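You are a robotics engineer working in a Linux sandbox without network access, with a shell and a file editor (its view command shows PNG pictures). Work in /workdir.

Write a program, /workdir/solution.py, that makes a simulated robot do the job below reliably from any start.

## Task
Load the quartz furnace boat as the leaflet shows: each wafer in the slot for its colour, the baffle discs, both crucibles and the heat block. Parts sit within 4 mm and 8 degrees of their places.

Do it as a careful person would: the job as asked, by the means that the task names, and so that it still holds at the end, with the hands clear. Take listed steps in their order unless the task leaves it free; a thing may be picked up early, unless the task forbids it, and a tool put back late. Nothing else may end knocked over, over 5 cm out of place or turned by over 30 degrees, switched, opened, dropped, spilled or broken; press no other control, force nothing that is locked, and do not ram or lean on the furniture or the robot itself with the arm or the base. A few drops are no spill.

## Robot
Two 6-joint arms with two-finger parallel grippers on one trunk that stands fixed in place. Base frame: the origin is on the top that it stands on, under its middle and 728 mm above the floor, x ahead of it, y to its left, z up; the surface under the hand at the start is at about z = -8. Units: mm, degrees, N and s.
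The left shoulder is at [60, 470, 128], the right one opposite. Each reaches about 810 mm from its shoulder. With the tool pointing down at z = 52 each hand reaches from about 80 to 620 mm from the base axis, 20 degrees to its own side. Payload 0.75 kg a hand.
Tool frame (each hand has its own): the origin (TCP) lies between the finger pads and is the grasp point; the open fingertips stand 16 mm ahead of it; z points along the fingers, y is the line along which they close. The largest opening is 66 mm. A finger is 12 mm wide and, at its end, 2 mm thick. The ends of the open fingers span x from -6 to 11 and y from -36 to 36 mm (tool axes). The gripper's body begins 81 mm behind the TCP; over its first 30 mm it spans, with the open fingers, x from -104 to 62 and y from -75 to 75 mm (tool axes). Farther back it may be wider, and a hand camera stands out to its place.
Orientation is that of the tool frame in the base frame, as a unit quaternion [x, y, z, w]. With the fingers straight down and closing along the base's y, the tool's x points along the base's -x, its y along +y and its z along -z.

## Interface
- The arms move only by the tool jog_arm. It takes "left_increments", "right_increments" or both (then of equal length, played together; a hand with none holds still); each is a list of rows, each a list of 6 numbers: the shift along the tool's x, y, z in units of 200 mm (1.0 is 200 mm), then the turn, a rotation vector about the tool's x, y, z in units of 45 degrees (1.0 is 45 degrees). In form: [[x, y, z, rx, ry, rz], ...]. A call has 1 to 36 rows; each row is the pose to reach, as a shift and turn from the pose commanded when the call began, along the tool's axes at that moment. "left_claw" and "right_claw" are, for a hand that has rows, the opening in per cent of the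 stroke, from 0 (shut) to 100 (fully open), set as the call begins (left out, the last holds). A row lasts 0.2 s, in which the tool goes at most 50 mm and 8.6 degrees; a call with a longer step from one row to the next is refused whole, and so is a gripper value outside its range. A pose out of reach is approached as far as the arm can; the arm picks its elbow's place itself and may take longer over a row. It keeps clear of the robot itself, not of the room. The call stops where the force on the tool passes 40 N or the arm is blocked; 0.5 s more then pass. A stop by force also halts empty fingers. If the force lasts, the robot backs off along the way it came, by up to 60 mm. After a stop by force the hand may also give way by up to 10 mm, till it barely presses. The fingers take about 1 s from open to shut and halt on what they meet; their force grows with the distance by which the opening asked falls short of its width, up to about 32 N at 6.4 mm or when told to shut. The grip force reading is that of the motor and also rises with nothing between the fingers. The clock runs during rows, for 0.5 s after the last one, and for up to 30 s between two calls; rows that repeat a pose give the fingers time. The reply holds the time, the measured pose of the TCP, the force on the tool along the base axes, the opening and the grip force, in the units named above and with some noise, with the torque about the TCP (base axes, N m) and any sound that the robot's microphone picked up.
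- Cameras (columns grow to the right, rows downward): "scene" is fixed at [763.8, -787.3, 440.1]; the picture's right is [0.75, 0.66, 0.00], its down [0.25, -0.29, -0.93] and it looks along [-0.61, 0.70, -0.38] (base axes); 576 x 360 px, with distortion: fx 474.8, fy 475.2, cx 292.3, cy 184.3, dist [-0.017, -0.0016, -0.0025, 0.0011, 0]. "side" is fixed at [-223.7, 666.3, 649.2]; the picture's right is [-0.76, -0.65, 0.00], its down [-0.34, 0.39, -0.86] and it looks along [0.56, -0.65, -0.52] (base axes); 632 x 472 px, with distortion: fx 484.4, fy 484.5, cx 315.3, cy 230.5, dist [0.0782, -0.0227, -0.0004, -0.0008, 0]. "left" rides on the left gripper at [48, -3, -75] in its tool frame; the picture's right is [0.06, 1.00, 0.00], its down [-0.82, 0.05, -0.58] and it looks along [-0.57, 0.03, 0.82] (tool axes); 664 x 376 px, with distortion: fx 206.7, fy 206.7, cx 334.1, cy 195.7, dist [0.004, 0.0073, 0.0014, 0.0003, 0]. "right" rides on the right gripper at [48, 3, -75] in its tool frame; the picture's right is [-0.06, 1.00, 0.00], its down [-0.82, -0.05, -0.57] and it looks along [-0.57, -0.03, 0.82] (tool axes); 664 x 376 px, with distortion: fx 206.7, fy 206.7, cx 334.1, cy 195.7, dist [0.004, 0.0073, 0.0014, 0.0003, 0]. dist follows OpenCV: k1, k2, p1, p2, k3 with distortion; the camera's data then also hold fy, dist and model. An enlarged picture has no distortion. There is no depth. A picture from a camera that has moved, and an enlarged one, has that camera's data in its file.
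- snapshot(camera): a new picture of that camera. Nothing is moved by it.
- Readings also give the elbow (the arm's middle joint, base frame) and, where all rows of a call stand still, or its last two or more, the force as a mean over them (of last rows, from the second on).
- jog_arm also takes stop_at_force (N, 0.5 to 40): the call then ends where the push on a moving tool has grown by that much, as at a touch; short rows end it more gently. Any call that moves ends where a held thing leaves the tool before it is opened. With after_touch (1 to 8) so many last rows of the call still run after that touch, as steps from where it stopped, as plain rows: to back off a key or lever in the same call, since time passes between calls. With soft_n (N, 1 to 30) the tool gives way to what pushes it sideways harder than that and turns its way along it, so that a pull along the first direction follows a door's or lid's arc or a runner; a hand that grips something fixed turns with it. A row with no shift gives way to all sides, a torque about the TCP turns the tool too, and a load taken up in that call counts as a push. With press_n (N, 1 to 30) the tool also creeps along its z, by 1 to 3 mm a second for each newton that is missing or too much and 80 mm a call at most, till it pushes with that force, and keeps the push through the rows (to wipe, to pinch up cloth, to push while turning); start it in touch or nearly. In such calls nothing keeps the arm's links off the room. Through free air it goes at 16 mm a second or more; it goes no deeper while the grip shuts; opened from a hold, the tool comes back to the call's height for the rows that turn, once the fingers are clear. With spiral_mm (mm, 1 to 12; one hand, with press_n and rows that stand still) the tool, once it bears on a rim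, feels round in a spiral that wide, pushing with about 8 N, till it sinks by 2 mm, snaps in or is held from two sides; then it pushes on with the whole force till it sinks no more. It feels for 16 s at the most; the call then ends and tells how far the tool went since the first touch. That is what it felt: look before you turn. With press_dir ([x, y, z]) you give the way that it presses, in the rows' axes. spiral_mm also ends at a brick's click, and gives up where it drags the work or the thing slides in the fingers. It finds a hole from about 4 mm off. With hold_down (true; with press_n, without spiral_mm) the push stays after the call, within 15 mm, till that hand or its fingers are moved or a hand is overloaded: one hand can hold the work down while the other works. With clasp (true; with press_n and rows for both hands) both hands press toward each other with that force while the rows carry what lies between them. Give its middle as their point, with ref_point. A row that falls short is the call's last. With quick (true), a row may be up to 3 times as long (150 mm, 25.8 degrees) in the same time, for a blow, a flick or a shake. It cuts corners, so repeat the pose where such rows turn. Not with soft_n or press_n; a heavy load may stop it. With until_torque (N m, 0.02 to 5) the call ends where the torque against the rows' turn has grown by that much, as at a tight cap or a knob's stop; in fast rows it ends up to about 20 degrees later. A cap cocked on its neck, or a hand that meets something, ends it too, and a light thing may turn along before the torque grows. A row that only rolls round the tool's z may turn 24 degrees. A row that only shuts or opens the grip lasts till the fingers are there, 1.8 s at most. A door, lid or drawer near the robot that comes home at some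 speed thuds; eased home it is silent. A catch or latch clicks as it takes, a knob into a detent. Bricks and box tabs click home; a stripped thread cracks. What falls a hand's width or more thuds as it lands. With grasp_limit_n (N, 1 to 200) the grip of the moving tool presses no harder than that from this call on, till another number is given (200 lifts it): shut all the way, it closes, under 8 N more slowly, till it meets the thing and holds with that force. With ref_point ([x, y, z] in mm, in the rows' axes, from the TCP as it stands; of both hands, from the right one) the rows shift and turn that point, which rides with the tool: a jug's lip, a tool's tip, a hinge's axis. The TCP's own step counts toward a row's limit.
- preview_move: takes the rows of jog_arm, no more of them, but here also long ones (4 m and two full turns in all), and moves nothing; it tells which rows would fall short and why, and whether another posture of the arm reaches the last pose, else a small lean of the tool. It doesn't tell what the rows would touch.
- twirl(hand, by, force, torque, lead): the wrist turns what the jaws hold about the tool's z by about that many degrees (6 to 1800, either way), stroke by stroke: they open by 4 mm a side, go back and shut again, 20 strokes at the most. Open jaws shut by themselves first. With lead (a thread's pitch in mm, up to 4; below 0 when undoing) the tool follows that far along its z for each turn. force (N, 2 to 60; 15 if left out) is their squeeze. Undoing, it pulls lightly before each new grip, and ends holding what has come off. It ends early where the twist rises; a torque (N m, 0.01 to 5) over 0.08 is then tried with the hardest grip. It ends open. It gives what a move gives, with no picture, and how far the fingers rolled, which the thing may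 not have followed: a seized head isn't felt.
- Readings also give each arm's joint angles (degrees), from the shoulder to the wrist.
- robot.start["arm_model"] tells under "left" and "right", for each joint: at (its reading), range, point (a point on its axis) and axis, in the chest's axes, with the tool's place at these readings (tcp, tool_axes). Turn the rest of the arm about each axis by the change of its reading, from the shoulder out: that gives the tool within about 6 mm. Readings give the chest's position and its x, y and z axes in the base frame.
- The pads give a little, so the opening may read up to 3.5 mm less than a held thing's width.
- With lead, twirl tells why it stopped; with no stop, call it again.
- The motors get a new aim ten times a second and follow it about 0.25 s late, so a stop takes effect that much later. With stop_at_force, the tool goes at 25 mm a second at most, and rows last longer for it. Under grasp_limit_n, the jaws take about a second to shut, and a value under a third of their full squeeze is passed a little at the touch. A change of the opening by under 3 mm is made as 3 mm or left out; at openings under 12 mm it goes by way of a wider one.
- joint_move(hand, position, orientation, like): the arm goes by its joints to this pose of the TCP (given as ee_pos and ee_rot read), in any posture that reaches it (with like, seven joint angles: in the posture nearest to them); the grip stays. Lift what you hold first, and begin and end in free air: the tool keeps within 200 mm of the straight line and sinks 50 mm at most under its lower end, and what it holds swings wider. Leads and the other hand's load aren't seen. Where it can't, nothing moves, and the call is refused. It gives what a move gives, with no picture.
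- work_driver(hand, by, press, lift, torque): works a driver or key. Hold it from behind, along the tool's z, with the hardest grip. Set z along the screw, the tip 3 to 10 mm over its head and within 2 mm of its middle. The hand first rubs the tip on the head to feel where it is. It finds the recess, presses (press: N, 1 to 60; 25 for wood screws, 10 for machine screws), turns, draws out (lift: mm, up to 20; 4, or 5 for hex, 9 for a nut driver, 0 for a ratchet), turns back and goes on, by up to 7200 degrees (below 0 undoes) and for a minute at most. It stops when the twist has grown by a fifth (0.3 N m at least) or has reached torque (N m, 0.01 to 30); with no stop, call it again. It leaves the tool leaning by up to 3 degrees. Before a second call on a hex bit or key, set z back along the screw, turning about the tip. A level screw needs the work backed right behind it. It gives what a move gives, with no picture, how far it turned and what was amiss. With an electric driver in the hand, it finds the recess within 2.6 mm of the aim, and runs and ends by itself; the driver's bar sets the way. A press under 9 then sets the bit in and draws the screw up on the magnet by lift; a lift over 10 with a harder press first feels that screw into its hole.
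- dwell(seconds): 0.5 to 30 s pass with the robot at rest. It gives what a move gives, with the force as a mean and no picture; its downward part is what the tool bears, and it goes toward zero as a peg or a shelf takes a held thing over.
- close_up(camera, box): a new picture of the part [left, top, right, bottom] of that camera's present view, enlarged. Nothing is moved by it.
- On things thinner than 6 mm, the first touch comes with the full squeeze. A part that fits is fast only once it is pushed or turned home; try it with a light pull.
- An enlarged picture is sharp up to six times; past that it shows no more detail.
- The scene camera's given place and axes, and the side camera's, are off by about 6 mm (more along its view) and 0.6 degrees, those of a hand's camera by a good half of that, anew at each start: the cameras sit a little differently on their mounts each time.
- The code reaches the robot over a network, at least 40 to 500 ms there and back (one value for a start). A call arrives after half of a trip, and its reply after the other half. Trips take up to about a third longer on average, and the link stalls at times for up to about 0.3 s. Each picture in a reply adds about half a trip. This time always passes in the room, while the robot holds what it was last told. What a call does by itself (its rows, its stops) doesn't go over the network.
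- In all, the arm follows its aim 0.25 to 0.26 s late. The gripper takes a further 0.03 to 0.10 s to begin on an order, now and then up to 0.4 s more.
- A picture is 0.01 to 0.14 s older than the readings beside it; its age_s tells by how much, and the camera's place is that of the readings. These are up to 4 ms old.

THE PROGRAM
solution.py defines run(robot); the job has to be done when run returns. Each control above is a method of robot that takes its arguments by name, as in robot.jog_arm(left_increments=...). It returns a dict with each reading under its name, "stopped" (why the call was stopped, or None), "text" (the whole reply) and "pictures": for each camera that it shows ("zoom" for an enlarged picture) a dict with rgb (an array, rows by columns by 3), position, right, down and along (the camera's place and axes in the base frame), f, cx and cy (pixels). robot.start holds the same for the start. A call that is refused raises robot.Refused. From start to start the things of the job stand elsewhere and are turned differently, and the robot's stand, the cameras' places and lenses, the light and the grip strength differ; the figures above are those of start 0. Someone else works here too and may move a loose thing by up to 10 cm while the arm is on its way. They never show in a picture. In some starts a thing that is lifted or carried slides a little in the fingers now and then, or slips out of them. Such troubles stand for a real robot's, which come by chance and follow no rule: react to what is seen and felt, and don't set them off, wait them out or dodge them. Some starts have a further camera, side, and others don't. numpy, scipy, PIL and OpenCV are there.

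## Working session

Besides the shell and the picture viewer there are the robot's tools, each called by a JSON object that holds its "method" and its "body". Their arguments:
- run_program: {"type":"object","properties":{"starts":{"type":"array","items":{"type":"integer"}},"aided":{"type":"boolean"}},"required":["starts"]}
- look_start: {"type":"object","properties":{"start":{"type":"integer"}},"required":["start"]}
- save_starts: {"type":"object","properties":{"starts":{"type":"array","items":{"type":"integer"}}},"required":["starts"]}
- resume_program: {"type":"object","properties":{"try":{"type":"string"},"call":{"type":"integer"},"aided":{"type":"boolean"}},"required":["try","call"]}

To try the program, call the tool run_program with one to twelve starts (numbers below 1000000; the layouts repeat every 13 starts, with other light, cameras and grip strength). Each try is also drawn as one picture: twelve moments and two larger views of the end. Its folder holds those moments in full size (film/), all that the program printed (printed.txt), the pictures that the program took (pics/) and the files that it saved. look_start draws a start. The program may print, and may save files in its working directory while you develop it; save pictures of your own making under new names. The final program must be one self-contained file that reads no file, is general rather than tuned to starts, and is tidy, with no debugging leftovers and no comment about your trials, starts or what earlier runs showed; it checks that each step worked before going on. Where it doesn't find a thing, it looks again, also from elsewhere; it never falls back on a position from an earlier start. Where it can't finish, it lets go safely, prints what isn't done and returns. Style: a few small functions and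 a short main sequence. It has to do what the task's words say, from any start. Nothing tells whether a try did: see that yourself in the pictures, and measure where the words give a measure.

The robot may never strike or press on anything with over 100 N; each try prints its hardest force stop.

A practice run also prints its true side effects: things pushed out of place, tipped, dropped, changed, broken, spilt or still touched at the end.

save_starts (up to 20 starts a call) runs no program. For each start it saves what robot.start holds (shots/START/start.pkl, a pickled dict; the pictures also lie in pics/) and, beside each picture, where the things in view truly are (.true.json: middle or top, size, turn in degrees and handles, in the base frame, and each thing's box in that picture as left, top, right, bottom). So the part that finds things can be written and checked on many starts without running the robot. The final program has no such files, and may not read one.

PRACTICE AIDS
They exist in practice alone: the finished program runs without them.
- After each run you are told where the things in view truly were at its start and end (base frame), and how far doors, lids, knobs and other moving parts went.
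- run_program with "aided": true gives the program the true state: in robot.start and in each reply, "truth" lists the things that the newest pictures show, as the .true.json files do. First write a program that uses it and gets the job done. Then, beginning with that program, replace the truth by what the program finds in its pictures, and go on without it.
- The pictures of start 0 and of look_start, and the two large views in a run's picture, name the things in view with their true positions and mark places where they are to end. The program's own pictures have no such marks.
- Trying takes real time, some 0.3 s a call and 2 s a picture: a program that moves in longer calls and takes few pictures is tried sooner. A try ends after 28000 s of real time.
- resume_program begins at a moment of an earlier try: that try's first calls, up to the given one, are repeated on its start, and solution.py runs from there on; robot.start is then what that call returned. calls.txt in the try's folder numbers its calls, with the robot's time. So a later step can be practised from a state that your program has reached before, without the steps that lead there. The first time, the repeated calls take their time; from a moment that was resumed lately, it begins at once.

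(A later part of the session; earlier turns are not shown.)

```bash
cd /workdir && cat src/d_arm.py && cat src/e_job.py
```

```text
# ---------------------------------------------------------------- where things truly are

class Estimate:
    """A Kalman filter over the boat's place (x, y, z, yaw) and the errors in each arm's readings.

    An arm's errors are a nudge of the hand (6), an offset of each joint (6) and the sag of shoulder and elbow.
    """
    ERRORS = {"left": slice(4, 18), "right": slice(18, 32)}
    PLAY = np.array([0.12, 0.12, 0.12, 0.25, 0.25, 0.4])

    def __init__(self):
        arm = [2.5, 2.5, 2.5, 0.6, 0.6, 0.6] + [2.0, 1.2, 1.5, 3.0, 2.5, 2.5] + [0.5, 0.5]
        self.state = np.zeros(32)
        self.covariance = np.diag(np.square([30.0, 30.0, 10.0, 5.0] + arm + arm))

    def boat(self, state=None):
        """The boat's frame in the base frame."""
        state = self.state if state is None else state
        return pose(state[:3], turn("z", state[3]))

    def hand(self, side, q, state=None):
        """The hand's true pose when its joints read q."""
        errors = (self.state if state is None else state)[self.ERRORS[side]]
        upper, fore = np.sin(np.radians([q[1] + 11, q[1] + q[2]]))
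        sag = np.r_[0, errors[12] * (upper + fore) / 2, errors[13] * fore, 0, 0, 0]
        return inv(self.boat(state)) @ tool_from_joints(side, q + errors[6:12] + sag) @ FINGERTIP @ nudge(errors[:6])

    def joints(self, side, hand):
        """The joint readings at which the hand has this pose."""
        tool = self.boat() @ hand
        for _ in range(2):
            q = joints_from_tool(side, tool @ inv(FINGERTIP))
            tool = tool_from_joints(side, q) @ FINGERTIP @ inv(self.hand(side, q)) @ hand
        return joints_from_tool(side, tool @ inv(FINGERTIP))

    def predict(self, side, q, mount):
        """The camera's pose, its slopes by the state, and its covariance."""
        camera = self.hand(side, q) @ mount
        slopes = np.array([step_between(camera, self.hand(side, q + step[32:], self.state + step[:32]) @ mount)
                           for step in 0.01 * np.eye(38)]).T / 0.01
        slopes, play = slopes[:, :32], slopes[:, 32:] * self.PLAY
        noise = play @ play.T + np.diag([0.25] * 3 + [0.02] * 3)
        return camera, slopes, slopes @ self.covariance @ slopes.T + noise

    def update(self, prediction, seen, left):
        camera, slopes, spread = prediction
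        gain = self.covariance @ slopes.T @ inv(spread)
        self.state = self.state + gain @ step_between(camera, seen)
        self.covariance = self.covariance - gain @ (spread - left) @ gain.T


# ---------------------------------------------------------------- an arm

WIDE, NEAR = [0, 0, 664, 376], [133, 0, 535, 228]
EASY_JOINTS = np.array([(-120, -18, 42, -140, 25, -165), (120, 62, 150, 140, 118, 165)])
MAST = np.array([(0, 0, 10, 60), (0, 0, 45, 55), (0, 0, 95, 35)] + [((110 - z) / 3, 0, z, 22) for z in range(130, 400, 20)])
PARKED = {"left": hand_pose((300, 470, 220)), "right": hand_pose((320, -450, 220))}
CARRY_Z = 120.0


def hand_points(opening):
    """Points on the fingers, the gripper's rail, its camera, its camera's housing and the wrist."""
    fingers = [(x, side * (opening / 2 + 1.5 + 0.45 * min(up, 60)), -up) for up in range(0, 90, 6)
               for x in (-5 - 0.365 * up, 0, 5 + 0.2 * up) for side in (-1, 1)]
    blocks = [(-25, 25, 75, -126, -96), (30, 62, 18, -110, -84), (-120, -30, 28, -160, -96), (-35, 35, 35, -215, -126)]
    return np.vstack([fingers] + [np.mgrid[x0:x1:4j, -y:y:5j, z0:z1:3j].reshape(3, -1).T for x0, x1, y, z0, z1 in blocks])


def at_carry_height(hand):
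    return raised(hand, max(CARRY_Z - hand[2, 3], 0))


class Arm:
    def __init__(self, robot, side, estimate, parts):
        self.robot, self.side, self.estimate, self.parts = robot, side, estimate, parts
        self.take_reading(robot.start)
        self.commanded = self.q
        self.given_mount = inv(tool_from_joints(side, self.q)) @ camera_pose(robot.start["pictures"][side])
        self.mount = inv(FINGERTIP) @ self.given_mount
        self.correction = np.eye(4)
        self.white = np.ones(3)
        self.knows_boat, self.parked, self.held = False, True, None

    def take_reading(self, reply):
        rotation = Rotation.from_quat(reply[self.side + "_ee_rot"]).as_matrix()
        self.q = joints_from_tool(self.side, pose(reply[self.side + "_ee_pos"], rotation))
        self.opening, self.posture = reply[self.side + "_opening"], reply[self.side + "_joint angles"]

    @property
    def hand(self):
        return self.estimate.hand(self.side, self.q) @ self.correction

    def strain(self, hand, opening, part=None):
        """How ill a pose suits the arm, in which it handles the part: about 100 where it cannot be taken."""
        q = self.estimate.joints(self.side, hand)
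        beyond = np.maximum(EASY_JOINTS[0] - q, q - EASY_JOINTS[1]).clip(0)
        points = moved(hand, hand_points(opening))
        gaps = [fixed_distance(points),
                (norm(moved(self.estimate.boat(), points)[:, None] - MAST[:, :3], axis=2) - MAST[:, 3]).min(1),
                points[:, 2], *(other.distance(points) for other in self.parts_but(part))]
        from_tips = norm(points - hand[:3, 3], axis=1)
        crowding = (1 - np.min(gaps, 0) / (6 + 0.12 * from_tips)).clip(0).max()
        toward_leaflets = (points[:, 0] - 0.58 * points[:, 2] - 140).clip(0).max()
        stooping = (70 - points[from_tips > 95, 2]).clip(0).max()
        return beyond @ (2 + 0.3 * beyond) + 100 * crowding ** 2 + 0.4 * toward_leaflets + 0.5 * stooping

    def parts_but(self, one):
        return [part for part in self.parts if part.at is not None and part is not one]

    def from_base(self, hand):
        return inv(self.estimate.boat()) @ hand

    def swing(self, hand):
        """Move by the joints, which also tells exactly which pose is commanded."""
        q = self.estimate.joints(self.side, hand)
        tool = tool_from_joints(self.side, q)
        self.send(q, self.robot.joint_move, hand=self.side, position=tool[:3, 3].tolist(), like=self.posture,
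                  orientation=Rotation.from_matrix(tool[:3, :3]).as_quat().tolist())

    def send(self, command, control, **order):
        """Give an order that ends at the joint command."""
        try:
            reply = control(**order)
        except self.robot.Refused as refusal:
            raise Trouble(f"the {self.side} arm refuses a move: {refusal}") from refusal
        self.take_reading(reply)
        self.commanded = self.q if reply["stopped"] else command
        if reply["stopped"]:
            raise Trouble(f"the {self.side} arm {reply['stopped']}")

    def jog(self, commands, opening=None):
        """Play joint commands, one row each."""
        start = tool_from_joints(self.side, self.commanded)
        rows = [step_between(start, tool_from_joints(self.side, q)) / np.repeat([200, 45], 3) for q in commands]
        order = {self.side + "_increments": np.array(rows).tolist()}
        if opening is not None:
            order[self.side + "_claw"] = float(np.clip(100 * opening / STROKE, 0, 100))
        self.send(commands[-1], self.robot.jog_arm, **order)

    def follow(self, path):
        """Lead the hand through the poses, commanding each joint ahead by what its friction holds it back."""
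        commands, last, lag = [], self.q, self.q - self.commanded
        for hand in path:
            q = self.estimate.joints(self.side, hand @ inv(self.correction))
            low = np.array([-0.12, 0.15 + 0.01 * q[1], -0.1, -0.15, -0.2, -0.2])
            high = low + [0.24, 1.6, 0.9, 0.3, 0.4, 0.4]
            slack = np.maximum(np.maximum(low - lag, lag - high) - 0.05 * abs(q - last), 0)
            lag = np.clip(lag - 8 * (q - last), low - slack, high + slack)
            commands.append(q - lag)
            last = q
        commands.append(commands[-1])
        for first in range(0, len(commands), 36):
            self.jog(commands[first:first + 36])

    def angles(self, hand):
        """A pose's yaw, pitch and roll, the yaw counted within half a turn of the arm's own heading."""
        angles = Rotation.from_matrix(hand[:3, :3] @ DOWN).as_euler("ZYX", degrees=True)
        x, y, _ = hand[:3, 3] - moved(inv(self.estimate.boat()), SHOULDER[self.side])
        heading = np.degrees(np.arctan2(y, x))
        return np.r_[heading + (angles[0] - heading + 180) % 360 - 180, angles[1:]]

    def go(self, *goals, pace=25.0):
        """Move in straight, eased lines through the goals, at no more than pace mm a row."""
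        path = []
        for a, b in itertools.pairwise((self.hand, *goals)):
            start, change = self.angles(a), self.angles(b) - self.angles(a)
            count = int(1.5 * max(norm(b[:3, 3] - a[:3, 3]) / pace, norm(change) / 5)) + 1
            for share in np.arange(1, count + 1) / count:
                share = share * share * (3 - 2 * share)
                path.append(pose(a[:3, 3] + share * (b - a)[:3, 3], turn("ZYX", start + share * change) @ DOWN))
        self.follow(path)

    def travel(self, goal):
        """Go to the goal: up, across and down, unless it lies straight ahead or behind."""
        if norm(np.delete(step_between(self.hand, goal), 2)) < 20:
            self.go(goal)
        else:
            self.go(at_carry_height(self.hand), at_carry_height(goal), goal)

    def is_at(self, goal, play):
        return norm(step_between(self.hand, goal) / play) < 1

    def settle(self, goal, play):
        """Make up for what the last move fell short, unless something holds the hand back."""
        for attempt in range(4):
            if self.is_at(goal, play):
                return
            if attempt and norm((self.hand - goal)[:3, 3]) > 8:
                raise Trouble(f"something is in the {self.side} hand's way")
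            self.go(goal, pace=6)

    def grip(self, opening):
        self.jog([self.commanded], opening)

    def let_go(self):
        self.held = None
        self.grip(self.opening + 8)
        self.go(self.hand @ pose((0, 0, -30)), pace=8)

    def park(self):
        if not self.parked:
            self.travel(self.from_base(PARKED[self.side]))
        self.parked = True

    def view(self, box=NEAR):
        picture = self.robot.close_up(camera=self.side, box=box)["pictures"]["zoom"]
        self.q = joints_from_tool(self.side, camera_pose(picture) @ inv(self.given_mount))
        if self.held:
            self.held.at = self.hand @ self.held.in_hand
        view = View(np.float32(picture["rgb"]), picture["f"], np.array([picture["cx"], picture["cy"]]),
                    self.hand @ self.mount, self.white, np.zeros(picture["rgb"].shape[:2], np.float32))
        self.cover(view)
        return view

    def cover(self, view):
        for side in (-1, 1):
            outline = finger_outline(self.opening, side)
            outline = np.vstack([outline, outline[[0, -1]] * 2 - outline[[1, -2]]])
            cv2.fillConvexPoly(view.fingers, cv2.convexHull(np.int32(view.pixels(outline, self.mount))), 1)

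    def calibrate(self):
        """Find how the camera sits on the hand from the outline of the fingers, open and nearly shut."""
        spread = np.diag([4.5 ** 2] * 3 + [0.35 ** 2] * 3)
        for opening in (STROKE, 14.0):
            self.grip(opening)
            view = self.view([190, 90, 478, 253])
            view.camera = self.mount
            spread, fit = match_edges(view, lambda v: (e := finger_edges(self.opening))[v.inside(v.pixels(e[:, :3]))], spread)
            if fit < 0.6:
                return False
            self.mount, spread = view.camera, spread + np.diag([0.01] * 3 + [0.0] * 3)
        return True

    def unhidden(self, view, points, owner=None):
        """Which points show in the view, past the fingers, the fixed solids and the parts."""
        pixels = view.pixels(points)
        shown = view.inside(pixels) & (sample(cv2.dilate(view.fingers, np.ones((7, 7))), pixels) == 0)
        shown[shown] = in_sight(points[shown], view.eye, self.parts_but(owner))
        return shown

    def edges_in(self, view):
        edges = EDGES[((view.eye - EDGES[:, :3]) * EDGES[:, 7:]).sum(1) <= 0]
        return edges[self.unhidden(view, edges[:, :3])]

    def correct(self, view, prediction=None, spread=None):
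        """Correct the view and the hand's pose by the boat and racks in it; tell whether they were seen."""
        prediction = prediction or self.estimate.predict(self.side, self.q, self.mount)
        trial = replace(view)
        left, fit = match_edges(trial, self.edges_in, prediction[2] if spread is None else spread)
        if fit < 0.6:
            return False
        view.camera = trial.camera
        self.estimate.update(prediction, view.camera, left)
        self.correction = inv(self.estimate.hand(self.side, self.q)) @ view.camera @ inv(self.mount)
        return True

    def look(self, box=NEAR):
        view = self.view(box)
        self.correct(view)
        return view

    def locate(self, boxes=(NEAR, WIDE)):
        """A view from a hand whose pose has been checked in it."""
        for box in boxes:
            view = self.view(box)
            if self.correct(view):
                return view
        raise Trouble(f"the {self.side} camera does not show the boat or a rack where expected")

    def aim(self, goal_from, play):
        """Bring the hand, as its camera sees it, to the pose goal_from(view)."""
        for _ in range(5):
            goal = goal_from(self.locate())
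            if self.is_at(goal, play):
                return
            self.settle(goal, 0.85 * play)

    def find_boat(self, first):
        """Locate the hand by the row of colour marks, wherever it lies in the picture; tell whether it was seen."""
        view = self.view(WIDE)
        marks = find_marks(view)
        if marks is None:
            return False
        pixels = view.pixels(np.c_[marks, MARKS[:, 2]])
        if first:
            marks = moved(self.estimate.boat(), np.c_[marks, MARKS[:, 2]])
            x, y, _ = marks[-1] - marks[0]
            yaw = np.degrees(np.arctan2(-x, y))
            self.estimate.state[[0, 1, 3]] = *(marks.mean(0) - turn("z", yaw) @ MARKS.mean(0))[:2], yaw
        prediction = view.camera, _, spread = self.estimate.predict(self.side, self.q, self.mount)
        spread = adjust_camera(view, np.repeat(MARKS, 2, 0), np.repeat(pixels, 2, 0),
                               np.tile(np.eye(2), (len(MARKS), 1)), view.camera, spread, 50)
        self.knows_boat = self.correct(view, prediction, spread)
        if self.knows_boat:
            self.white = view.colour(np.vstack([on_mark(1), on_mark(8)])) / DUMMY_MARK
        return self.knows_boat


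def camera_pose(picture):
    axes = np.c_[picture["right"], picture["down"], picture["along"]]
    return pose(picture["position"], Rotation.from_matrix(axes).as_matrix())


# ---------------------------------------------------------------- looking round

BOAT_LOOKOUTS = {"left": [(-40, 150, 180), (-10, 110, 200), (-70, 130, 160)],
                 "right": [(270, -140, 180), (230, -100, 210), (320, -180, 210), (280, -50, 230), (370, -130, 210)]}
RACK_LOOKOUTS = [hand_pose((105, -305, 125), 90), hand_pose((-135, 270, 125), 90, 35)]
BENCH_LOOKOUTS = [hand_pose((x, y, 250), 0, tilt) for x, y, tilt in
                  [(220, -230, -12), (330, -250, 0), (390, -250, 20), (380, -60, 20), (320, -80, 0), (200, -30, -14)]]
GRASPS = list(itertools.product((0, 180), range(-40, 66, 5)))


def boat_slot(slot):
    return pose((0, SLOT_Y[slot], BOAT_SEAT_Z))


def discs_in_rack(x, y):
    """A rack's discs; only its middle slot is cut for a thick one."""
    return [(Disc if along else Baffle)("disc", at=pose((x + along, y, RACK_SEAT_Z), turn("z", 90))) for along in RACK_X]


def loose_parts():
    oxide, sulfur = (pose((0, y, 23.0), turn("z", 90)) for y in POCKET_Y)
    return [Crucible("oxide crucible", oxide, hue=(95, 160), saturation=0.43),
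            Crucible("sulfur crucible", sulfur, hue=(44, 70), saturation=0.72),
            Block("heat block", pose((0, CRADLE_Y, 36.3)), hue=(20, 48), saturation=0.32)]


def call_on(arms, side):
    """Make way for the arm of that side, and have it find the boat if it has not yet."""
    arm, other = arms[side], arms["left" if side == "right" else "right"]
    other.park()
    arm.parked = False
    if arm.knows_boat:
        return arm
    arm.swing(arm.from_base(PARKED[side]))
    for place in BOAT_LOOKOUTS[side]:
        arm.go(hand_pose(place) if other.knows_boat else arm.from_base(hand_pose(place)))
        if arm.calibrate() and arm.find_boat(first=not other.knows_boat):
            return arm
    raise Trouble(f"the {side} camera does not find the boat")


def read_colours(arm, racks):
    """Give each disc the slot whose mark has its colour; return the discs in the leaflet's order."""
    view = arm.look(WIDE)
    marks = np.array([tint(view.colour(on_mark(slot))) for slot in range(1, 9)])
    faces = {}
    for lookout, rack in zip(RACK_LOOKOUTS, racks):
        arm.travel(lookout)
        view = arm.locate([WIDE])
        for disc in rack:
            if not isinstance(disc, Baffle):
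                points = moved(disc.at, np.vstack([radius * circle(30) for radius in (6, 11, 15, 18, 21)]))
                faces[disc] = tint(view.colour(points[arm.unhidden(view, points, disc)]))
    matches = linear_sum_assignment(norm(np.array(list(faces.values()))[:, None] - marks, axis=2) ** 2)[1]
    baffles = [disc for rack in racks for disc in rack if disc not in faces]
    steps = [(0 if np.ptp(marks[match]) > 0.25 else 1, match + 1, disc) for disc, match in zip(faces, matches)]
    steps = sorted(steps + [(2, slot, disc) for disc, slot in zip(baffles, (0, 9))])
    for kind, slot, disc in steps:
        disc.name = f"{('coated wafer', 'dummy wafer', 'baffle disc')[kind]} of slot {slot + 1}"
        disc.seat = boat_slot(slot)
    return [disc for _, _, disc in steps]


def search_bench(arm, parts):
    """Look over the bench and put each part where most views agree that it is, or None."""
    seen = {part: [] for part in parts}
    arm.grip(STROKE)
    for lookout in BENCH_LOOKOUTS:
        arm.travel(arm.from_base(lookout))
        view = arm.look(WIDE)
        for part in parts:
            seen[part] += sightings(view, part)
    for part, found in seen.items():
        support = [sum(1 / (1 + misfit ** 2) for misfit, other in found if norm((other - at)[:3, 3]) < 25) for _, at in found]
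        part.at = found[np.argmax(support - 0.01 * np.array([misfit for misfit, _ in found]))][1] if found else None


def sight_on_bench(arm, part):
    """Find a loose part anew below the hand."""
    for box in (NEAR, WIDE):
        found = [fit for fit in sightings(arm.look(box), part) if fit[0] < 1.6]
        if found:
            part.at = min(found, key=lambda fit: fit[0])[1]
            return
    part.at = None
    raise Trouble("it is no longer where it was seen")


def fit_rim(arm, view, disc):
    """The disc's pose if its outline shows about where it is thought to be, else None."""
    def rim_in(trial):
        edges = disc.rim(trial.eye)
        return edges[arm.unhidden(view, edges[:, :3], disc)]

    cameras = [disc.at @ nudge(step) @ inv(disc.at) @ view.camera for step in np.diag(disc.in_seat)]
    slopes = np.array([step_between(view.camera, camera) for camera in cameras])
    trial = replace(view)
    _, fit = match_edges(trial, rim_in, slopes.T @ slopes)
    return view.camera @ inv(trial.camera) @ disc.at if fit > 0.5 else None


def shows_at(arm, part, place):
    """Whether the part shows at the place in the boat or a rack, from one of two lookouts; notes its pose."""
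    aside = 70 if arm.side == "left" else -70
    for offset in [(0, aside, -75), (0, -aside, -75)] if isinstance(part, Disc) else [(0, 0, -30), (0, 0, -50)]:
        part.at = None
        hands = [(part.grasp(place, flip, tilt) @ pose(offset), tilt) for flip, tilt in GRASPS]
        costs = [arm.strain(hand, arm.opening, part) + abs(tilt) + 0.2 * turn_between(arm.hand, hand) for hand, tilt in hands]
        arm.travel(hands[np.argmin(costs)][0])
        part.at = place
        view = arm.look()
        part.at = fit_rim(arm, view, part) if isinstance(part, Disc) else fit_near(view, part, place, part.in_seat)
        say('SEATED', part.name, part.at is not None and (step_between(place, part.at), part.is_seated()))
        if part.at is not None:
            return True
    return False


def find(arm, part):
    """Look for a part that is lost from sight: in its seat, then in the free slots or on the bench."""
    if part.in_hand is not None and shows_at(arm, part, part.seat):
        return
    if isinstance(part, Disc):
        slots = [disc.at for rack in RACKS for disc in discs_in_rack(*rack)] + [boat_slot(slot) for slot in range(10)]
        free = [slot for slot in slots if all(norm((other.at - slot)[:3, 3]) > 10 for other in arm.parts_but(part))]
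        any(shows_at(arm, part, slot) for slot in free)
    else:
        search_bench(arm, [part])
    if part.at is None:
        raise Trouble("it is nowhere to be seen")


# ---------------------------------------------------------------- moving a part

def plan(arms, part):
    """The arm, and its poses on the part where it is and in its seat, that strain least."""
    def rated(arm, at, opening):
        for flip, tilt in GRASPS:
            hand = part.grasp(at, flip, tilt)
            passed = hand, at_carry_height(hand), at_carry_height(hand @ pose((0, 0, -30)))
            yield max(arm.strain(each, opening, part) for each in passed), hand, flip, tilt

    options = []
    for arm in arms.values():
        for (cost, take, _, tilt), (seat_cost, give, seat_flip, seat_tilt) in itertools.product(
                rated(arm, part.at, part.width + part.spare), rated(arm, part.seat, part.width + 7)):
            if tilt == seat_tilt if isinstance(part, Crucible) else seat_flip == 0:
                awkward = 0.4 * abs(tilt) + 1.4 * abs(seat_tilt) + 0.03 * turn_between(arm.hand, take)
                options.append((cost + seat_cost + awkward, arm.side, take, give))
    return min(options, key=lambda option: option[0])[1:]


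def approach(arms, part):
    """Bring a hand over the part, following it if it has been moved; give the arm and its two poses on the part."""
    back = pose((0, 0, -30))
    for _ in range(4):
        side, take, give = plan(arms, part)
        arm = call_on(arms, side)
        arm.grip(part.width + part.spare)
        if not on_bench(part.at):
            arm.travel(take @ back)
            arm.aim(lambda view: take @ back, 1.6 * part.play)
            return arm, take, give
        for height in (50, 0):
            arm.travel(raised(take @ back, height))
            sight_on_bench(arm, part)
            take, last = nearest([part.grasp(part.at, flip, -arm.angles(take)[1]) for flip in (0, 180)], take), take
            if norm(step_between(last, take)) > 18:
                break
        else:
            arm.settle(take @ back, 1.6 * part.play)
            return arm, take, give
    raise Trouble("it does not stay in one place")


def pick_up(arm, part, take):
    arm.go(take, pace=8)
    arm.look()
    arm.settle(take, 1.4 * part.play)
    arm.grip(0)
    say('opening', arm.opening, 'miss', step_between(take, arm.hand))
    arm.held, part.in_hand = part, inv(take) @ part.at
    part.in_hand[[0, 2], 3] = (inv(arm.hand) @ part.at)[[0, 2], 3]
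    check_hold(arm)
    arm.go(raised(take, 30), pace=8)
    check_hold(arm)


def check_hold(arm, view=None):
    """Feel, and see in the view, that the part is still in the fingers and how it sits there now."""
    part = arm.held
    part.at = arm.hand @ part.in_hand
    is_held = abs(arm.opening + 1.1 - part.width) < 0.8 + 0.08 * part.width
    if view and isinstance(part, Disc):
        say('ridge %.2f' % edge_on_contrast(view, arm.hand))
    elif view and (seen := fit_near(view, part, part.at, IN_FINGERS)) is not None:
        part.at, part.in_hand = seen, inv(arm.hand) @ seen
    if not is_held:
        part.at = None
        arm.let_go()
        raise Trouble("it is not in the fingers")


def set_down(arm, part, give):
    """Lower the part into its seat, easing it to and fro if it stays high, and let go once it is down."""
    def over_seat(view, height=1.3 * part.depth + 6):
        check_hold(arm, view)
        return raised(part.placing(part.seat, give), height)

    arm.travel(at_carry_height(give))
    for _ in range(3):
        arm.go(over_seat(arm.locate()))
        arm.aim(over_seat, part.play)
        arm.go(raised(part.placing(part.seat, give), -0.5), pace=5)
        goal = over_seat(arm.locate(), -0.5)
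        say('down', part.name, (part.at - part.seat)[:3, 3], 'in_hand', part.in_hand[:3, 3])
        if 2.5 < (part.at - part.seat)[2, 3] < 9:
            arm.go(*(pose(shift * part.seat[:3, 0]) @ goal for shift in (2.5, -2.5, 0)), pace=2)
            check_hold(arm, arm.locate())
            say('wiggled', (part.at - part.seat)[:3, 3])
        if (part.at - part.seat)[2, 3] < 0.7 * part.depth:
            arm.let_go()
            return
    raise Trouble("it does not sink into its seat")


def put_back(arm, hand):
    arm.travel(raised(hand, 30))
    arm.look()
    arm.settle(raised(hand, 30), arm.held.play)
    arm.go(hand, pace=5)
    arm.let_go()


def transfer(arms, part):
    """Carry the part to its seat; if that fails with it in hand, put it back where it was."""
    arm, take, give = approach(arms, part)
    origin = part.at
    try:
        pick_up(arm, part, take)
        set_down(arm, part, give)
    finally:
        if arm.held:
            put_back(arm, part.placing(origin, take))
            part.at = origin
    shows_at(arm, part, part.seat)


def load(arms, part):
    """Get the part into its seat, starting afresh from wherever it is when a step fails."""
    for _ in range(5):
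        try:
            if part.at is None:
                find(call_on(arms, "right"), part)
            if not part.is_seated():
                transfer(arms, part)
        except Trouble as trouble:
            print(f"{part.name}: {trouble}")
            say('TROUBLE', part.name, trouble)
        if any(arm.held for arm in arms.values()):
            break
        if part.is_seated():
            return
    raise Trouble(f"the {part.name} cannot be loaded")


def withdraw(arm):
    try:
        arm.park()
    except Trouble as trouble:
        print(trouble)


def run(robot):
    racks, loose, estimate = [discs_in_rack(*rack) for rack in RACKS], loose_parts(), Estimate()
    parts = sum(racks, loose)
    arms = {side: Arm(robot, side, estimate, parts) for side in SHOULDER}
    try:
        arm = call_on(arms, "right")
        order = read_colours(arm, racks) + loose
        search_bench(arm, loose)
        for part in order:
            say('PART', part.name, None if part.at is None else part.at[:3, 3])
            load(arms, part)
        for part in sorted(order, key=lambda part: part.seat[1, 3]):
            shows_at(call_on(arms, "right"), part, part.seat)
            load(arms, part)
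    except Trouble as trouble:
        print(f"Stopped, as {trouble}. Not loaded:", ", ".join(part.name for part in parts if not part.is_seated()))
    for arm in arms.values():
        withdraw(arm)
```

```bash
cd /workdir && cat src/b_vision.py && cat src/c_parts.py
```

```text
# ---------------------------------------------------------------- edges to be seen
# An edge point is a row of: place (3), direction (3), sign (1 where it is brighter on its left as seen
# from above, -1 where darker, 0 if unknown), and a side (3) from which the edge is no outline.

def line_edge(a, b, sign, not_from=(0, 0, 0), spacing=3.5):
    a, b = np.array(a, float), np.array(b, float)
    count = max(2, int(norm(b - a) / spacing))
    places = a + np.outer((np.arange(count) + 0.8) / (count + 0.6), b - a)
    return np.c_[places, np.tile([*(b - a) / norm(b - a), sign, *not_from], (count, 1))]


def face_edges(x0, x1, y0, y1, z, sign, outline=False, spacing=3.5):
    corners = [(x0, y0, z), (x1, y0, z), (x1, y1, z), (x0, y1, z), (x0, y0, z)]
    outward = np.array([(0, -1, 0), (1, 0, 0), (0, 1, 0), (-1, 0, 0)]) * outline
    return np.vstack([line_edge(a, b, sign, out, spacing) for a, b, out in zip(corners, corners[1:], outward)])


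def slab_edges(x0, x1, y0, y1, z0, z1, sign):
    return np.vstack([face_edges(x0, x1, y0, y1, z0, sign, spacing=5),
                      face_edges(x0, x1, y0, y1, z1, sign, outline=True, spacing=5)])


def tooth_edges(slots, wide, top, end):
    """The tops of two rows of teeth along y; the slots numbered in wide are cut for thick discs."""
    gaps = [3.8 if i in wide else 2.5 for i in range(len(slots))]
    starts = [slots[0] - end, *np.add(slots, gaps)]
    ends = [*np.subtract(slots, gaps), slots[-1] + end]
    return np.vstack([face_edges(x, x + 10.1, a, b, top, 1) for a, b in zip(starts, ends) for x in (-23.6, 13.5)])


def moved_edges(matrix, edges):
    rotation = matrix[:3, :3].T
    return np.c_[moved(matrix, edges[:, :3]), edges[:, 3:6] @ rotation, edges[:, 6], edges[:, 7:] @ rotation]


def fixed_edges():
    parts = [face_edges(x - 7.1, x + 7.1, y - 6.65, y + 6.65, z, 1) for x, y, z in MARKS]
    parts += [slab_edges(-52, 39.9, -215, 215, 2, 6.7, -1), slab_edges(-23.9, 23.9, -197.4, 197.4, 8.1, 11.4, 1),
              tooth_edges(SLOT_Y, (0, 9), BOAT_TOP, 10)]
    length, width, height = RACK_BASE
    for x, y in RACKS:
        parts += [slab_edges(x - length, x + length, y - width, y + width, 1.0, height, 1),
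                  moved_edges(pose((x, y, 0), turn("z", 90)), tooth_edges(RACK_X, (2,), RACK_TOP, 7))]
    return np.vstack(parts)


def fixed_boxes():
    """The fixed solids, each as its lowest and highest corner."""
    boxes = [(-52, -215, 0, 39.9, 215, 6.7), (-23.9, -197.4, 8, 23.9, 197.4, 11.4),
             (-23.6, -146, 11, -13.5, 72, BOAT_TOP), (13.5, -146, 11, 23.6, 72, BOAT_TOP),
             (-17, 84, 11, 17, 192, 19), (-25, -197, 11, 25, -155, 27), (96, -212, 0, 156, -172, 20)]
    boxes += [(x, y - 11, 8, x + 6, y + 11, 16) for x in (-30.5, 24.5) for y in (-176, 138)]
    boxes += [(-16, y, 8, 16, y + 7, 16) for y in (-205.5, 198.5)]
    length, width, height = RACK_BASE
    for x, y in RACKS:
        boxes += [(x - length, y - width, 0, x + length, y + width, height)]
        boxes += [(x - 67, y + side, height, x + 67, y + side + 10.1, RACK_TOP) for side in (-23.6, 13.5)]
    return np.array(boxes, float).reshape(-1, 2, 3)


EDGES, BOXES = fixed_edges(), fixed_boxes()


def fixed_distance(points):
    points = np.asarray(points)[..., None, :]
    return norm(np.maximum(BOXES[:, 0] - points, points - BOXES[:, 1]).clip(0), axis=-1).min(-1)


def on_bench(at):
    return fixed_distance((*at[:2, 3], 0)) > 5


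def finger_outline(opening, side):
    """A finger's outline as its hand's camera sees it, in the hand's frame."""
    corners = np.array([(10.85, 15.05, -30), (5, 1.5, 0), (5, -0.07, 0), (-5, -0.13, 0), (-19.6, 3.98, -40)])
    return (corners + (0, opening / 2, 0)) * (1, side, 1)


def finger_edges(opening):
    return np.vstack([line_edge(a, b, -side, spacing=1.0) for side in (-1, 1)
                      for a, b in itertools.pairwise(finger_outline(opening, side))])


def in_sight(points, eye, parts):
    """Which points have no fixed solid and none of the parts between them and the eye."""
    rays = eye - points
    rays = rays / norm(rays, axis=1, keepdims=True) + 1e-9
    spans = (BOXES + [[0.15], [-0.15]] - points[:, None, None]) / rays[:, None, None]
    free = (spans.max(2).min(2) < np.maximum(spans.min(2).max(2), 0)).all(1)
    for part in parts:
        local, along = moved(inv(part.at), points), rays @ part.at[:3, :3]
        enter, leave = np.sort((np.array([[-0.5], [0.5]]) * part.width - local[:, 1]) / along[:, 1], axis=0)
        local, along = local[:, ::2], along[:, ::2]
        closest = np.clip(-(local * along).sum(1) / (along * along).sum(1), np.maximum(enter, 0), leave)
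        free &= (leave < 0.1) | (norm(local + along * closest[:, None], axis=1) > part.radius - 0.05)
    return free


# ---------------------------------------------------------------- matching edges in a picture

@dataclass
class View:
    """An undistorted picture, its lens, its camera's pose, the colour of white in it, and where the fingers are."""
    rgb: np.ndarray
    focal: float
    centre: np.ndarray
    camera: np.ndarray
    white: np.ndarray
    fingers: np.ndarray

    @property
    def eye(self):
        return self.camera[:3, 3]

    def pixels(self, points, camera=None):
        local = moved(inv(self.camera if camera is None else camera), points)
        return local[..., :2] / np.maximum(local[..., 2:], 1.0) * self.focal + self.centre

    def on_level(self, pixels, z):
        """Where the pixels' rays meet the level z."""
        rays = np.c_[(np.atleast_2d(pixels) - self.centre) / self.focal, np.ones(np.size(pixels) // 2)]
        rays = rays @ self.camera[:3, :3].T
        return self.eye + rays * ((z - self.eye[2]) / np.minimum(rays[:, 2:], -0.05))

    def inside(self, pixels, margin=4):
        return ((pixels >= margin) & (pixels < np.array(self.rgb.shape[1::-1]) - margin - 1)).all(-1)

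    def colour(self, points):
        return np.median(sample(self.rgb, self.pixels(points)), 0) / self.white

    def slopes(self, points):
        """How the points' pixels change with a nudge of the camera: points x 2 x 6."""
        return np.stack([(self.pixels(points, self.camera @ nudge(0.01 * step)) - self.pixels(points)) / 0.01
                         for step in np.eye(6)], -1)

    def normals(self, edges):
        along = self.pixels(edges[:, :3] + 0.1 * edges[:, 3:6]) - self.pixels(edges[:, :3])
        return np.c_[along[:, 1], -along[:, 0]] / (norm(along, axis=1, keepdims=True) + 1e-9)


def sample(image, pixels):
    grid = np.float32(pixels).reshape(-1, pixels.shape[-2], 2)
    values = cv2.remap(image, grid, None, cv2.INTER_LINEAR, borderMode=cv2.BORDER_REPLICATE)
    return values.reshape(pixels.shape[:-1] + image.shape[2:])


def search_camera(view, edges, spread):
    """Move the view's camera to the best of many poses drawn from the covariance spread."""
    edges = edges[::max(1, len(edges) // 250)]
    random = np.random.default_rng(0)
    scale = np.linalg.cholesky(spread)
    pixels, normals = view.pixels(edges[:, :3]), view.normals(edges)
    slopes = view.slopes(edges[:, :3]) @ scale
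    doubt = np.sqrt((slopes ** 2).sum((1, 2)).mean())
    widest = 2.5 * view.focal / np.median(norm(edges[:, :3] - view.eye, axis=1))
    best, width = np.zeros((1, 6)), 1.3
    while True:
        blur = np.clip(doubt * width / 3, 1.2, max(widest, 1.2))
        grey = cv2.GaussianBlur(view.rgb.mean(2), (0, 0), blur)
        gradient = np.dstack([cv2.Sobel(grey, -1, 1, 0), cv2.Sobel(grey, -1, 0, 1)]) * np.float32(blur / 100)
        tries = np.vstack([best, best[np.arange(3000) % len(best)] + width * random.normal(size=(3000, 6))])
        contrast = np.tanh((sample(gradient, pixels + np.einsum("pij,tj->tpi", slopes, tries)) * normals).sum(2))
        score = np.where(edges[:, 6] == 0, abs(contrast), contrast * edges[:, 6]).mean(1) - 0.003 * (tries ** 2).sum(1)
        best, width = tries[np.argsort(-score)[:40]], width / 2
        if doubt * width < 1.5:
            view.camera = view.camera @ nudge(scale @ best[0])
            return


def edge_offsets(view, edges, reach):
    """For each edge point, the pixels along its normal to the picture's edge; nan where there is none."""
    offsets = np.arange(-reach - 1, reach + 1.1, 0.5)
    grid = view.pixels(edges[:, :3])[:, None] + view.normals(edges)[:, None] * offsets[:, None]
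    colours = sample(cv2.GaussianBlur(view.rgb, (0, 0), 0.8), grid)
    change = colours[:, 2:] - colours[:, :-2]
    strength = norm(change, axis=2) * np.where(change.sum(2) * edges[:, 6:7] < 0, -1, 1)
    before, here, after = strength[:, :-2], strength[:, 1:-1], strength[:, 2:]
    peaks = np.where((here >= before) & (here > after) & (here > 5), here, 0) / (1 + (offsets[2:-2] / reach) ** 2)
    at = np.arange(len(edges)), peaks.argmax(1)
    fine = 0.25 * (before[at] - after[at]) / np.minimum(before[at] - 2 * here[at] + after[at], -1e-6)
    return np.where(peaks[at] > 0, offsets[2:-2][at[1]] + fine, np.nan)


def adjust_camera(view, points, targets, normals, guess, spread, tolerance):
    """Move the camera so that the points meet their target pixels along the normals; give its covariance."""
    for _ in range(4):
        slopes = np.einsum("pi,pij->pj", normals, view.slopes(points))
        misses = ((targets - view.pixels(points)) * normals).sum(1)
        weighted = slopes.T * (0.7 / (1 + (misses / tolerance) ** 2))
        left = inv(weighted @ slopes + inv(spread))
        view.camera = view.camera @ nudge(left @ (weighted @ misses + inv(spread) @ step_between(view.camera, guess)))
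    return left


def match_edges(view, edges_in, spread):
    """Correct the view's camera by the edges edges_in(view); give its covariance and the share that fit."""
    guess, left = view.camera, spread
    if len(edges_in(view)) < 40:
        return spread, 0.0
    search_camera(view, edges_in(view), spread)
    for reach in (6, 4, 3, 2):
        edges = edges_in(view)
        offsets = edge_offsets(view, edges, reach) if len(edges) else np.zeros(0)
        found = np.isfinite(offsets)
        if found.sum() < 25:
            return spread, 0.0
        points, normals = edges[found, :3], view.normals(edges[found])
        targets = view.pixels(points) + normals * offsets[found, None]
        left = adjust_camera(view, points, targets, normals, guess, spread, reach / 4)
    return left, np.mean(abs(edge_offsets(view, edges, 3)) < 1.0)


def level_map(view, z, half=450):
    """The picture laid flat on the level z at 1 px per mm, and the x, y of its first row and column."""
    origin = view.eye[:2] - half
    x, y = np.mgrid[:2 * half, :2 * half]
    pixels = view.pixels(np.dstack([x + origin[0], y + origin[1], np.full(x.shape, z)]))
    return sample(view.rgb, pixels) * view.inside(pixels, 0)[..., None], origin


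def find_marks(view):
    """The x, y of the twelve colour marks beside the boat, or None."""
    flat, origin = level_map(view, MARKS[0, 2])
    bright = cv2.GaussianBlur(flat.max(2), (0, 0), 1)
    dark, light = cv2.erode(bright, np.ones((19, 19))), cv2.dilate(bright, np.ones((7, 7)))
    spots = (bright > (dark + light) / 2) & (bright > 1.25 * dark + 8)
    _, _, stats, centres = cv2.connectedComponentsWithStats(np.uint8(spots), connectivity=4)
    square = (stats[:, 2:4].min(1) > 8) & (stats[:, 2:4].max(1) < 23) & (stats[:, 4] > 90)
    centres = centres[square, ::-1] + origin
    length = MARKS[-1, 1] - MARKS[0, 1]
    for first, last in itertools.permutations(centres, 2):
        if abs(norm(last - first) / length - 1) < 0.15:
            expected = first + np.outer((MARKS[:, 1] - MARKS[0, 1]) / length, last - first)
            misses = norm(expected[:, None] - centres, axis=2)
            pairs = linear_sum_assignment(misses ** 2)
            if misses[pairs].max() < 14:
                return centres[pairs[1]]
    return None


# ---------------------------------------------------------------- the parts

def circle(count):
    angles = np.linspace(0, 2 * np.pi, count, endpoint=False)
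    return np.c_[np.cos(angles), 0 * angles, np.sin(angles)]


# How far a part may be from a guess at its pose: mm along and degrees about its x, y and z.
ON_BENCH = np.array([30, 30, 1, 0.5, 0.5, 60])
IN_FINGERS = np.array([10, 1, 10, 1, 15, 2])
IN_SLOT = np.array([0.4, 0.5, 0.5, 1, 0.1, 0.4])
IN_CRADLE = np.array([5, 5, 4, 1.5, 0.1, 6])
IN_POCKET = np.array([5, 5, 4, 8, 8, 8])


@dataclass(eq=False)
class Part:
    """A part, gripped across its width, its y. Where it is in the way it counts as a cylinder round that axis.

    The fingers come with an opening wider than it by spare, and stop short of its middle by hold.
    It sinks into its seat by depth, if the hand is aimed to within play (mm and degrees).
    """
    name: str
    seat: np.ndarray = None
    at: np.ndarray = None
    in_hand: np.ndarray = None
    hue: tuple = None
    saturation: float = None

    def distance(self, points):
        local = moved(inv(self.at), points)
        outside = np.c_[norm(local[:, ::2], axis=1) - self.radius, abs(local[:, 1]) - self.width / 2]
        return norm(outside.clip(0), axis=1)

    def grasp(self, at, flip, tilt):
        """The hand's pose on the part, if the part has the pose at."""
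        yaw = np.degrees(np.arctan2(-at[0, 1], at[1, 1]))
        return hand_pose(at[:3, 3], yaw + flip, tilt) @ pose((0, 0, -self.hold))

    def placing(self, place, planned):
        """The hand's pose, near the planned one, that brings the part as it is held to the place."""
        return pose(place[:3, 3] - moved(planned, self.in_hand[:3, 3])) @ planned

    def is_seated(self):
        if self.at is None or self.seat is None:
            return False
        miss = inv(self.seat) @ self.at
        return norm(miss[:3, 3]) < 3.8 and abs(miss[1, 1]) > np.cos(np.radians(7))


class Disc(Part):
    radius, width, hold, spare, depth = DISC_R, 1.0, 7.0, 13.0, 19.0
    in_seat, play = IN_SLOT, np.array([1.5, 0.7, 2.5, 1, 2, 1])

    def rim(self, eye):
        """The edges of its outline as seen from eye."""
        outward, eye = circle(150), moved(inv(self.at), eye)
        places = outward * self.radius
        places[:, 1] = np.sign(eye[1]) * np.sign(self.radius - outward @ eye) * self.width / 2
        return moved_edges(self.at, np.c_[places, np.cross(outward, (0, 1, 0)), np.zeros((len(places), 4))])


class Baffle(Disc):
    width = 3.0


class Block(Part):
    radius, width, hold, spare, depth, height = 23.5, 30.0, 4.0, 16.0, 12.0, 23.5
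    in_seat, play = IN_CRADLE, np.array([1.5, 0.8, 2.5, 1.2, 3, 1.2])

    def patch(self, eye):
        """Points round its coloured patch as seen from eye, in its own frame."""
        return np.vstack([(self.radius - 0.4) * circle(48) + (0, side * (self.width / 2 - 0.15), 0) for side in (-1, 1)])


class Crucible(Part):
    radius, width, hold, spare, depth, height = 24.6, 26.0, 1.0, 16.0, 6.0, 11.0
    in_seat, play = IN_POCKET, np.array([0.9, 0.9, 2.5, 2, 2.5, 1.5])

    def patch(self, eye):
        """The corners of the powder that shows past the rim from eye, in its own frame."""
        half, depth = np.array([18.6, 9.6]), 2.8
        rim = half * [(1, 1), (1, -1), (-1, 1), (-1, -1)]
        shown = np.clip(rim + (rim - eye[:2]) * depth / max(eye[2] - self.height, 10), -half, half)
        return np.c_[shown, np.full(4, self.height - depth)]

    def placing(self, place, planned):
        return nearest([place @ pose(rotation=turn("z", flip)) @ inv(self.in_hand) for flip in (0, 180)], planned)

    def is_seated(self):
        return super().is_seated() and abs(self.at[2, 0]) < np.sin(np.radians(3.2))


def blobs(view, part):
    """The outlines of the patches in the view that have the part's colour, drawn where it fades most steeply."""
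    smooth = np.float32(np.minimum(cv2.GaussianBlur(view.rgb, (0, 0), 0.8) / view.white, 255 / view.white.max()))
    hue, saturation, _ = cv2.split(cv2.cvtColor(smooth, cv2.COLOR_RGB2HSV))
    overexposed = view.rgb[..., 0] > 247
    coloured = (hue > part.hue[0]) & (hue < part.hue[1] + 20 * overexposed) & (view.fingers == 0)
    outlines = []
    for least in part.saturation * np.arange(0.3, 0.9, 0.08):
        mask = cv2.morphologyEx(np.uint8(coloured & (saturation > least)), cv2.MORPH_OPEN, np.ones((3, 3)))
        outlines += [outline[:, 0] for outline in cv2.findContours(mask, cv2.RETR_LIST, cv2.CHAIN_APPROX_NONE)[0]
                     if -cv2.contourArea(outline, True) > max(30, 0.8 * cv2.contourArea(cv2.convexHull(outline)))]
    steepness, boxes = norm(np.gradient(saturation), axis=0), []
    for outline in sorted(outlines, key=lambda outline: -sample(steepness, outline).mean()):
        box = np.r_[outline.min(0), outline.max(0)]
        if all(abs(box - other).max() > 0.15 * np.ptp(outline, axis=0).max() for other in boxes):
            boxes.append(box)
            yield np.float64(outline)


def fit_patch(view, part, outline, guess, freedom):
    """The misfit (mm) and the pose near the guess at which the part's patch best fills the outline."""
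    ways = circle(24)[:, ::2].T
    reach = (outline @ ways).max(0) + 1
    scale = moved(inv(view.camera), guess[:3, 3])[2] / view.focal

    def misses(step):
        at = guess @ nudge(step * freedom)
        pixels = view.pixels(moved(at, part.patch(moved(inv(at), view.eye))))
        return np.r_[((pixels @ ways).max(0) - reach) * scale, 0.8 * step]

    best = least_squares(misses, np.zeros(6), method="lm", xtol=1e-3, ftol=1e-3)
    return np.sqrt(np.mean(best.fun ** 2)), guess @ nudge(best.x * freedom)


def fit_near(view, part, guess, freedom):
    """The part's pose if it shows at about the guess, else None."""
    pixels = view.pixels(moved(guess, part.patch(moved(inv(guess), view.eye))))
    fits = [fit_patch(view, part, outline, guess, freedom) for outline in blobs(view, part)
            if norm(outline.mean(0) - pixels.mean(0)) < np.ptp(pixels, axis=0).max()]
    misfit, at = min(fits, key=lambda fit: fit[0], default=(np.inf, None))
    return at if misfit < 1.5 else None


def sightings(view, part):
    """The misfit and pose of each patch that could be the part standing on the bench."""
    for outline in blobs(view, part):
        shape = view.on_level(outline, 20.0)
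        x, y, _ = (shape.min(0) + shape.max(0)) / 2
        if 25 < np.ptp(shape, axis=0).max() < 130 and abs(x) < 370 and abs(y) < 540 and on_bench(pose((x, y, 0))):
            fits = [fit_patch(view, part, outline, pose((x, y, part.height), turn("z", yaw)), ON_BENCH)
                    for yaw in range(0, 180, 45)]
            misfit, at = min(fits, key=lambda fit: fit[0])
            if misfit < 3:
                yield misfit, at


def edge_on_contrast(view, hand):
    """How much a line that juts out from between the shut fingers stands out from both its sides."""
    x, y = np.mgrid[7:18:0.5, -4.5:4.6:0.25]
    colours = sample(view.rgb, view.pixels(moved(hand, np.dstack([x, y, 0 * x]))))
    steps = norm(colours[:, 10:] - colours[:, :-10], axis=2) / norm(colours, axis=2).mean()
    return np.percentile(cv2.dilate(np.minimum(steps[:, 10:], steps[:, :-10]), np.ones((1, 3))), 15, axis=0).max()


def on_mark(number):
    return MARKS[number] + 3 * circle(12)[:, [0, 2, 1]]


def tint(colour):
    return colour / colour.mean()
```

```bash
cd /workdir && cat dev/hooks.py && cat dev/lib.py && cat dev/build.sh && ls runs | tail -30 && ls runs/015_start113
```

```text
# ---- dev hooks
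import pickle, copy, time, traceback
np.set_printoptions(precision=2, suppress=True, linewidth=200)
LOG = []; TRUTH = [None]; OUT = open('dev.txt', 'w'); NOW = [0, 0]
def say(*a): print('[%d %.0fs]' % tuple(NOW), *a, file=OUT, flush=True)
class Spy:
    def __init__(s, r): s.r = r; s.start = r.start; s.Refused = r.Refused; s.truth = r.start.get('truth')
    def __getattr__(s, n):
        def call(**k):
            rep = getattr(s.r, n)(**k); NOW[0] += 1; NOW[1] = rep.get('time_s', NOW[1]); s.last = rep
            s.truth = TRUTH[0] = rep.get('truth', s.truth)
            odd = [l for l in rep['text'].split('\n') if n != 'close_up' and not l.startswith(('time_s', 'left', 'right', 'chest'))]
            if odd: say('REPLY', odd)
            return rep
        return call
_match = match_edges
def match_edges(view, edges_in, spread):
    guess = view.camera; t = time.process_time()
    left, fit = _match(view, edges_in, spread)
    arm = getattr(edges_in, '__self__', None)
    d = step_between(guess, view.camera)
    LOG.append(dict(kind='match', call=NOW[0], png=cv2.imencode('.png', np.uint8(view.rgb))[1], f=view.focal, c=view.centre, white=view.white, guess=guess, spread=spread, camera=view.camera, left=left, fit=fit, edges=np.float32(edges_in(view)),
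                    arm=arm and dict(side=arm.side, q=arm.q, mount=arm.mount, opening=arm.opening, white=getattr(arm, 'white', None), held=arm.held and arm.held.name, parts=[(type(p).__name__, dict(vars(p))) for p in arm.parts])))
    dh = step_between(guess @ inv(arm.mount), view.camera @ inv(arm.mount)) if arm else d
    say('match#%d' % (len(LOG) - 1), 'fit %.2f n %d' % (fit, len(LOG[-1]['edges'])), 'innov', dh, 'maha %.1f' % np.sqrt(d @ inv(spread) @ d), 'hand', (view.camera @ inv(arm.mount))[:3, 3] if arm else '', 'cpu %.1f' % (time.process_time() - t))
    return left, fit
def keep(tag, view, arm, **k):
    LOG.append(dict(kind=tag, call=NOW[0], png=cv2.imencode('.png', np.uint8(view.rgb))[1], f=view.focal, c=view.centre, white=view.white, camera=view.camera, fit=0, edges=np.zeros((0, 10)), boat=arm.estimate.boat(),
        arm=dict(side=arm.side, q=arm.q, mount=arm.mount, opening=arm.opening, white=getattr(arm, 'white', None), held=arm.held and arm.held.name, parts=[(type(p).__name__, dict(vars(p))) for p in arm.parts]), **k))
def peek(robot, est, point, size=110, cams=('scene', 'side')):
    for cam in cams:
        p = robot.start['pictures'].get(cam)
        if p is None: continue
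        l = moved(inv(camera_pose(p)) @ est.boat(), point); u = l[:2] / l[2] * p['f'] + [p['cx'], p['cy']]; r = size / 2 / l[2] * p['f']
        try: robot.close_up(camera=cam, box=[int(u[0] - r), int(u[1] - r), int(u[0] + r), int(u[1] + r)])
        except robot.Refused: pass
_plan = plan
def plan(arms, part):
    r = _plan(arms, part); a = arms[r[0]]; say('plan', part.name, r[0], a.angles(r[1]).round(), a.angles(r[2]).round()); return r
def snap(kind, view, part, **k):
    LOG.append(dict(kind=kind, call=NOW[0], png=cv2.imencode('.png', np.uint8(view.rgb))[1], fingers=cv2.imencode('.png', np.uint8(view.fingers))[1], f=view.focal, c=view.centre, white=view.white, camera=view.camera, fit=0, edges=np.zeros((0, 10)), part=(type(part).__name__, copy.deepcopy(vars(part))), truth=TRUTH[0], **k))
_check_hold = check_hold
def check_hold(arm, view=None):
    if view is None: return _check_hold(arm)
    part = arm.held; part.at = arm.hand @ part.in_hand; snap('hold', view, part, hand=arm.hand, opening=arm.opening); b = part.in_hand.copy(); n = len(LOG) - 1
    try: return _check_hold(arm, view)
    finally: say('hold#%d' % n, step_between(b, part.in_hand), 'true-est', true_minus(part))
def true_minus(part):
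    T = TRUTH[0]; b = [t for t in T or [] if 'boat' in t['name']]
    if not b or part.at is None: return None
    P = [turn('z', -((b[0]['yaw'] + 45) % 90 - 45)) @ (np.array(t['centre']) - b[0]['centre']) + [0, 0, 23] - part.at[:3, 3] for t in T if 'centre' in t and t['name'].split()[-1] in part.name]
    return min(P, key=norm).round(1) if P else None
_fit_near = fit_near
def fit_near(view, part, guess, freedom):
    if freedom is part.in_seat: snap('seated', view, part)
    return _fit_near(view, part, guess, freedom)
_jog = Arm.jog; JOGS = []
def jog(arm, commands, opening=None):
    e = dict(side=arm.side, call=NOW[0] + 1, q0=arm.q, c0=arm.commanded, commands=np.array(commands), held=arm.held and arm.held.name, t0=NOW[1])
    try: return _jog(arm, commands, opening)
    finally: JOGS.append(dict(e, q1=arm.q, t1=NOW[1], force=arm.robot.last.get(arm.side + '_ft_force'), posture=arm.posture))
Arm.jog = jog
_run = run
def run(robot):
    try: _run(Spy(robot))
    except Exception: say(traceback.format_exc()); print(traceback.format_exc()[-200:])
    finally: pickle.dump(LOG, open('log.pkl', 'wb')); pickle.dump(JOGS, open('jogs.pkl', 'wb'))
import glob,pickle,sys
exec(''.join(open(f).read() for f in sorted(glob.glob('/workdir/src/*.py'))))
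np.set_printoptions(precision=2,suppress=True,linewidth=200)
def rundir(r): return sorted(glob.glob(f'/workdir/runs/*{r}'))[-1]
def loadlog(r): return pickle.load(open(rundir(r)+'/log.pkl','rb'))
def mkview(e,key='camera'):
    im=np.float32(cv2.imdecode(e['png'],1)); v=View(im,e['f'],e['c'],e[key],e.get('white',np.ones(3)),np.float32(cv2.imdecode(e['fingers'],0)) if 'fingers' in e else np.zeros(im.shape[:2],np.float32))
    if e.get('arm'): mkarm(e).cover(v)
    return v
def overlay(v,edges,label=''):
    im=np.uint8(v.rgb[:,:,::-1]).copy()
    if len(edges):
      off=edge_offsets(v,edges,3)
      for u,o in zip(v.pixels(edges[:,:3]),off): cv2.circle(im,tuple(int(x*16) for x in u),16,(0,255,0) if abs(o)<1 else (0,0,255),-1,cv2.LINE_AA,4)
    cv2.putText(im,label,(3,370),0,.55,(0,255,255),1); return im
def sheet(ims,cols,out='/workdir/dev/a.png',k=1):
    ims=[cv2.resize(i,None,fx=k,fy=k,interpolation=cv2.INTER_AREA) for i in ims]
    h=max(i.shape[0] for i in ims);w=max(i.shape[1] for i in ims)
    ims=[np.pad(i,((0,h-i.shape[0]),(0,w-i.shape[1]),(0,0))) for i in ims]
    while len(ims)%cols: ims.append(ims[0]*0)
    cv2.imwrite(out,np.vstack([np.hstack(ims[i:i+cols]) for i in range(0,len(ims),cols)]))
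def mkarm(e):
    a=Arm.__new__(Arm); a.__dict__.update(e['arm']); a.parts=[]
    for n,d in e['arm']['parts']:
        p=object.__new__(globals()[n]); p.__dict__.update(d); a.parts.append(p)
    return a
def mkpart(t):
    p=object.__new__(globals()[t[0]]); p.__dict__.update(t[1]); return p
def drawpart(im,v,p,at,col):
    u=v.pixels(moved(at,p.patch(moved(inv(at),v.eye)))); cv2.polylines(im,[cv2.convexHull(np.int32(u*16))],True,col,1,cv2.LINE_AA,4)
def holdpic(e):
    v=mkview(e); p=mkpart(e['part']); im=np.uint8(v.rgb[:,:,::-1]).copy()
    if not isinstance(p,Disc):
        drawpart(im,v,p,p.at,(255,0,0))
        for o in blobs(v,p): cv2.polylines(im,[np.int32(o)],True,(0,0,255),1)
        at=fit_near(v,p,p.at,IN_FINGERS)
        if at is not None: drawpart(im,v,p,at,(0,255,0))
    return im
#!/bin/bash
cd /workdir; cat src/*.py "$@" > solution.py; python3 -m py_compile solution.py
013_start0
013_start1
013_start15
013_start19
013_start24
013_start25
014_start101
014_start102
014_start103
014_start104
014_start105
014_start106
014_start107
014_start108
014_start109
014_start110
014_start111
014_start112
015_start109
015_start113
015_start114
015_start115
015_start116
015_start117
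015_start118
015_start119
015_start120
015_start121
015_start123
015_start124
calls.txt
dev.txt
film
film.png
jogs.pkl
log.pkl
pics
printed.txt
solution.py
```

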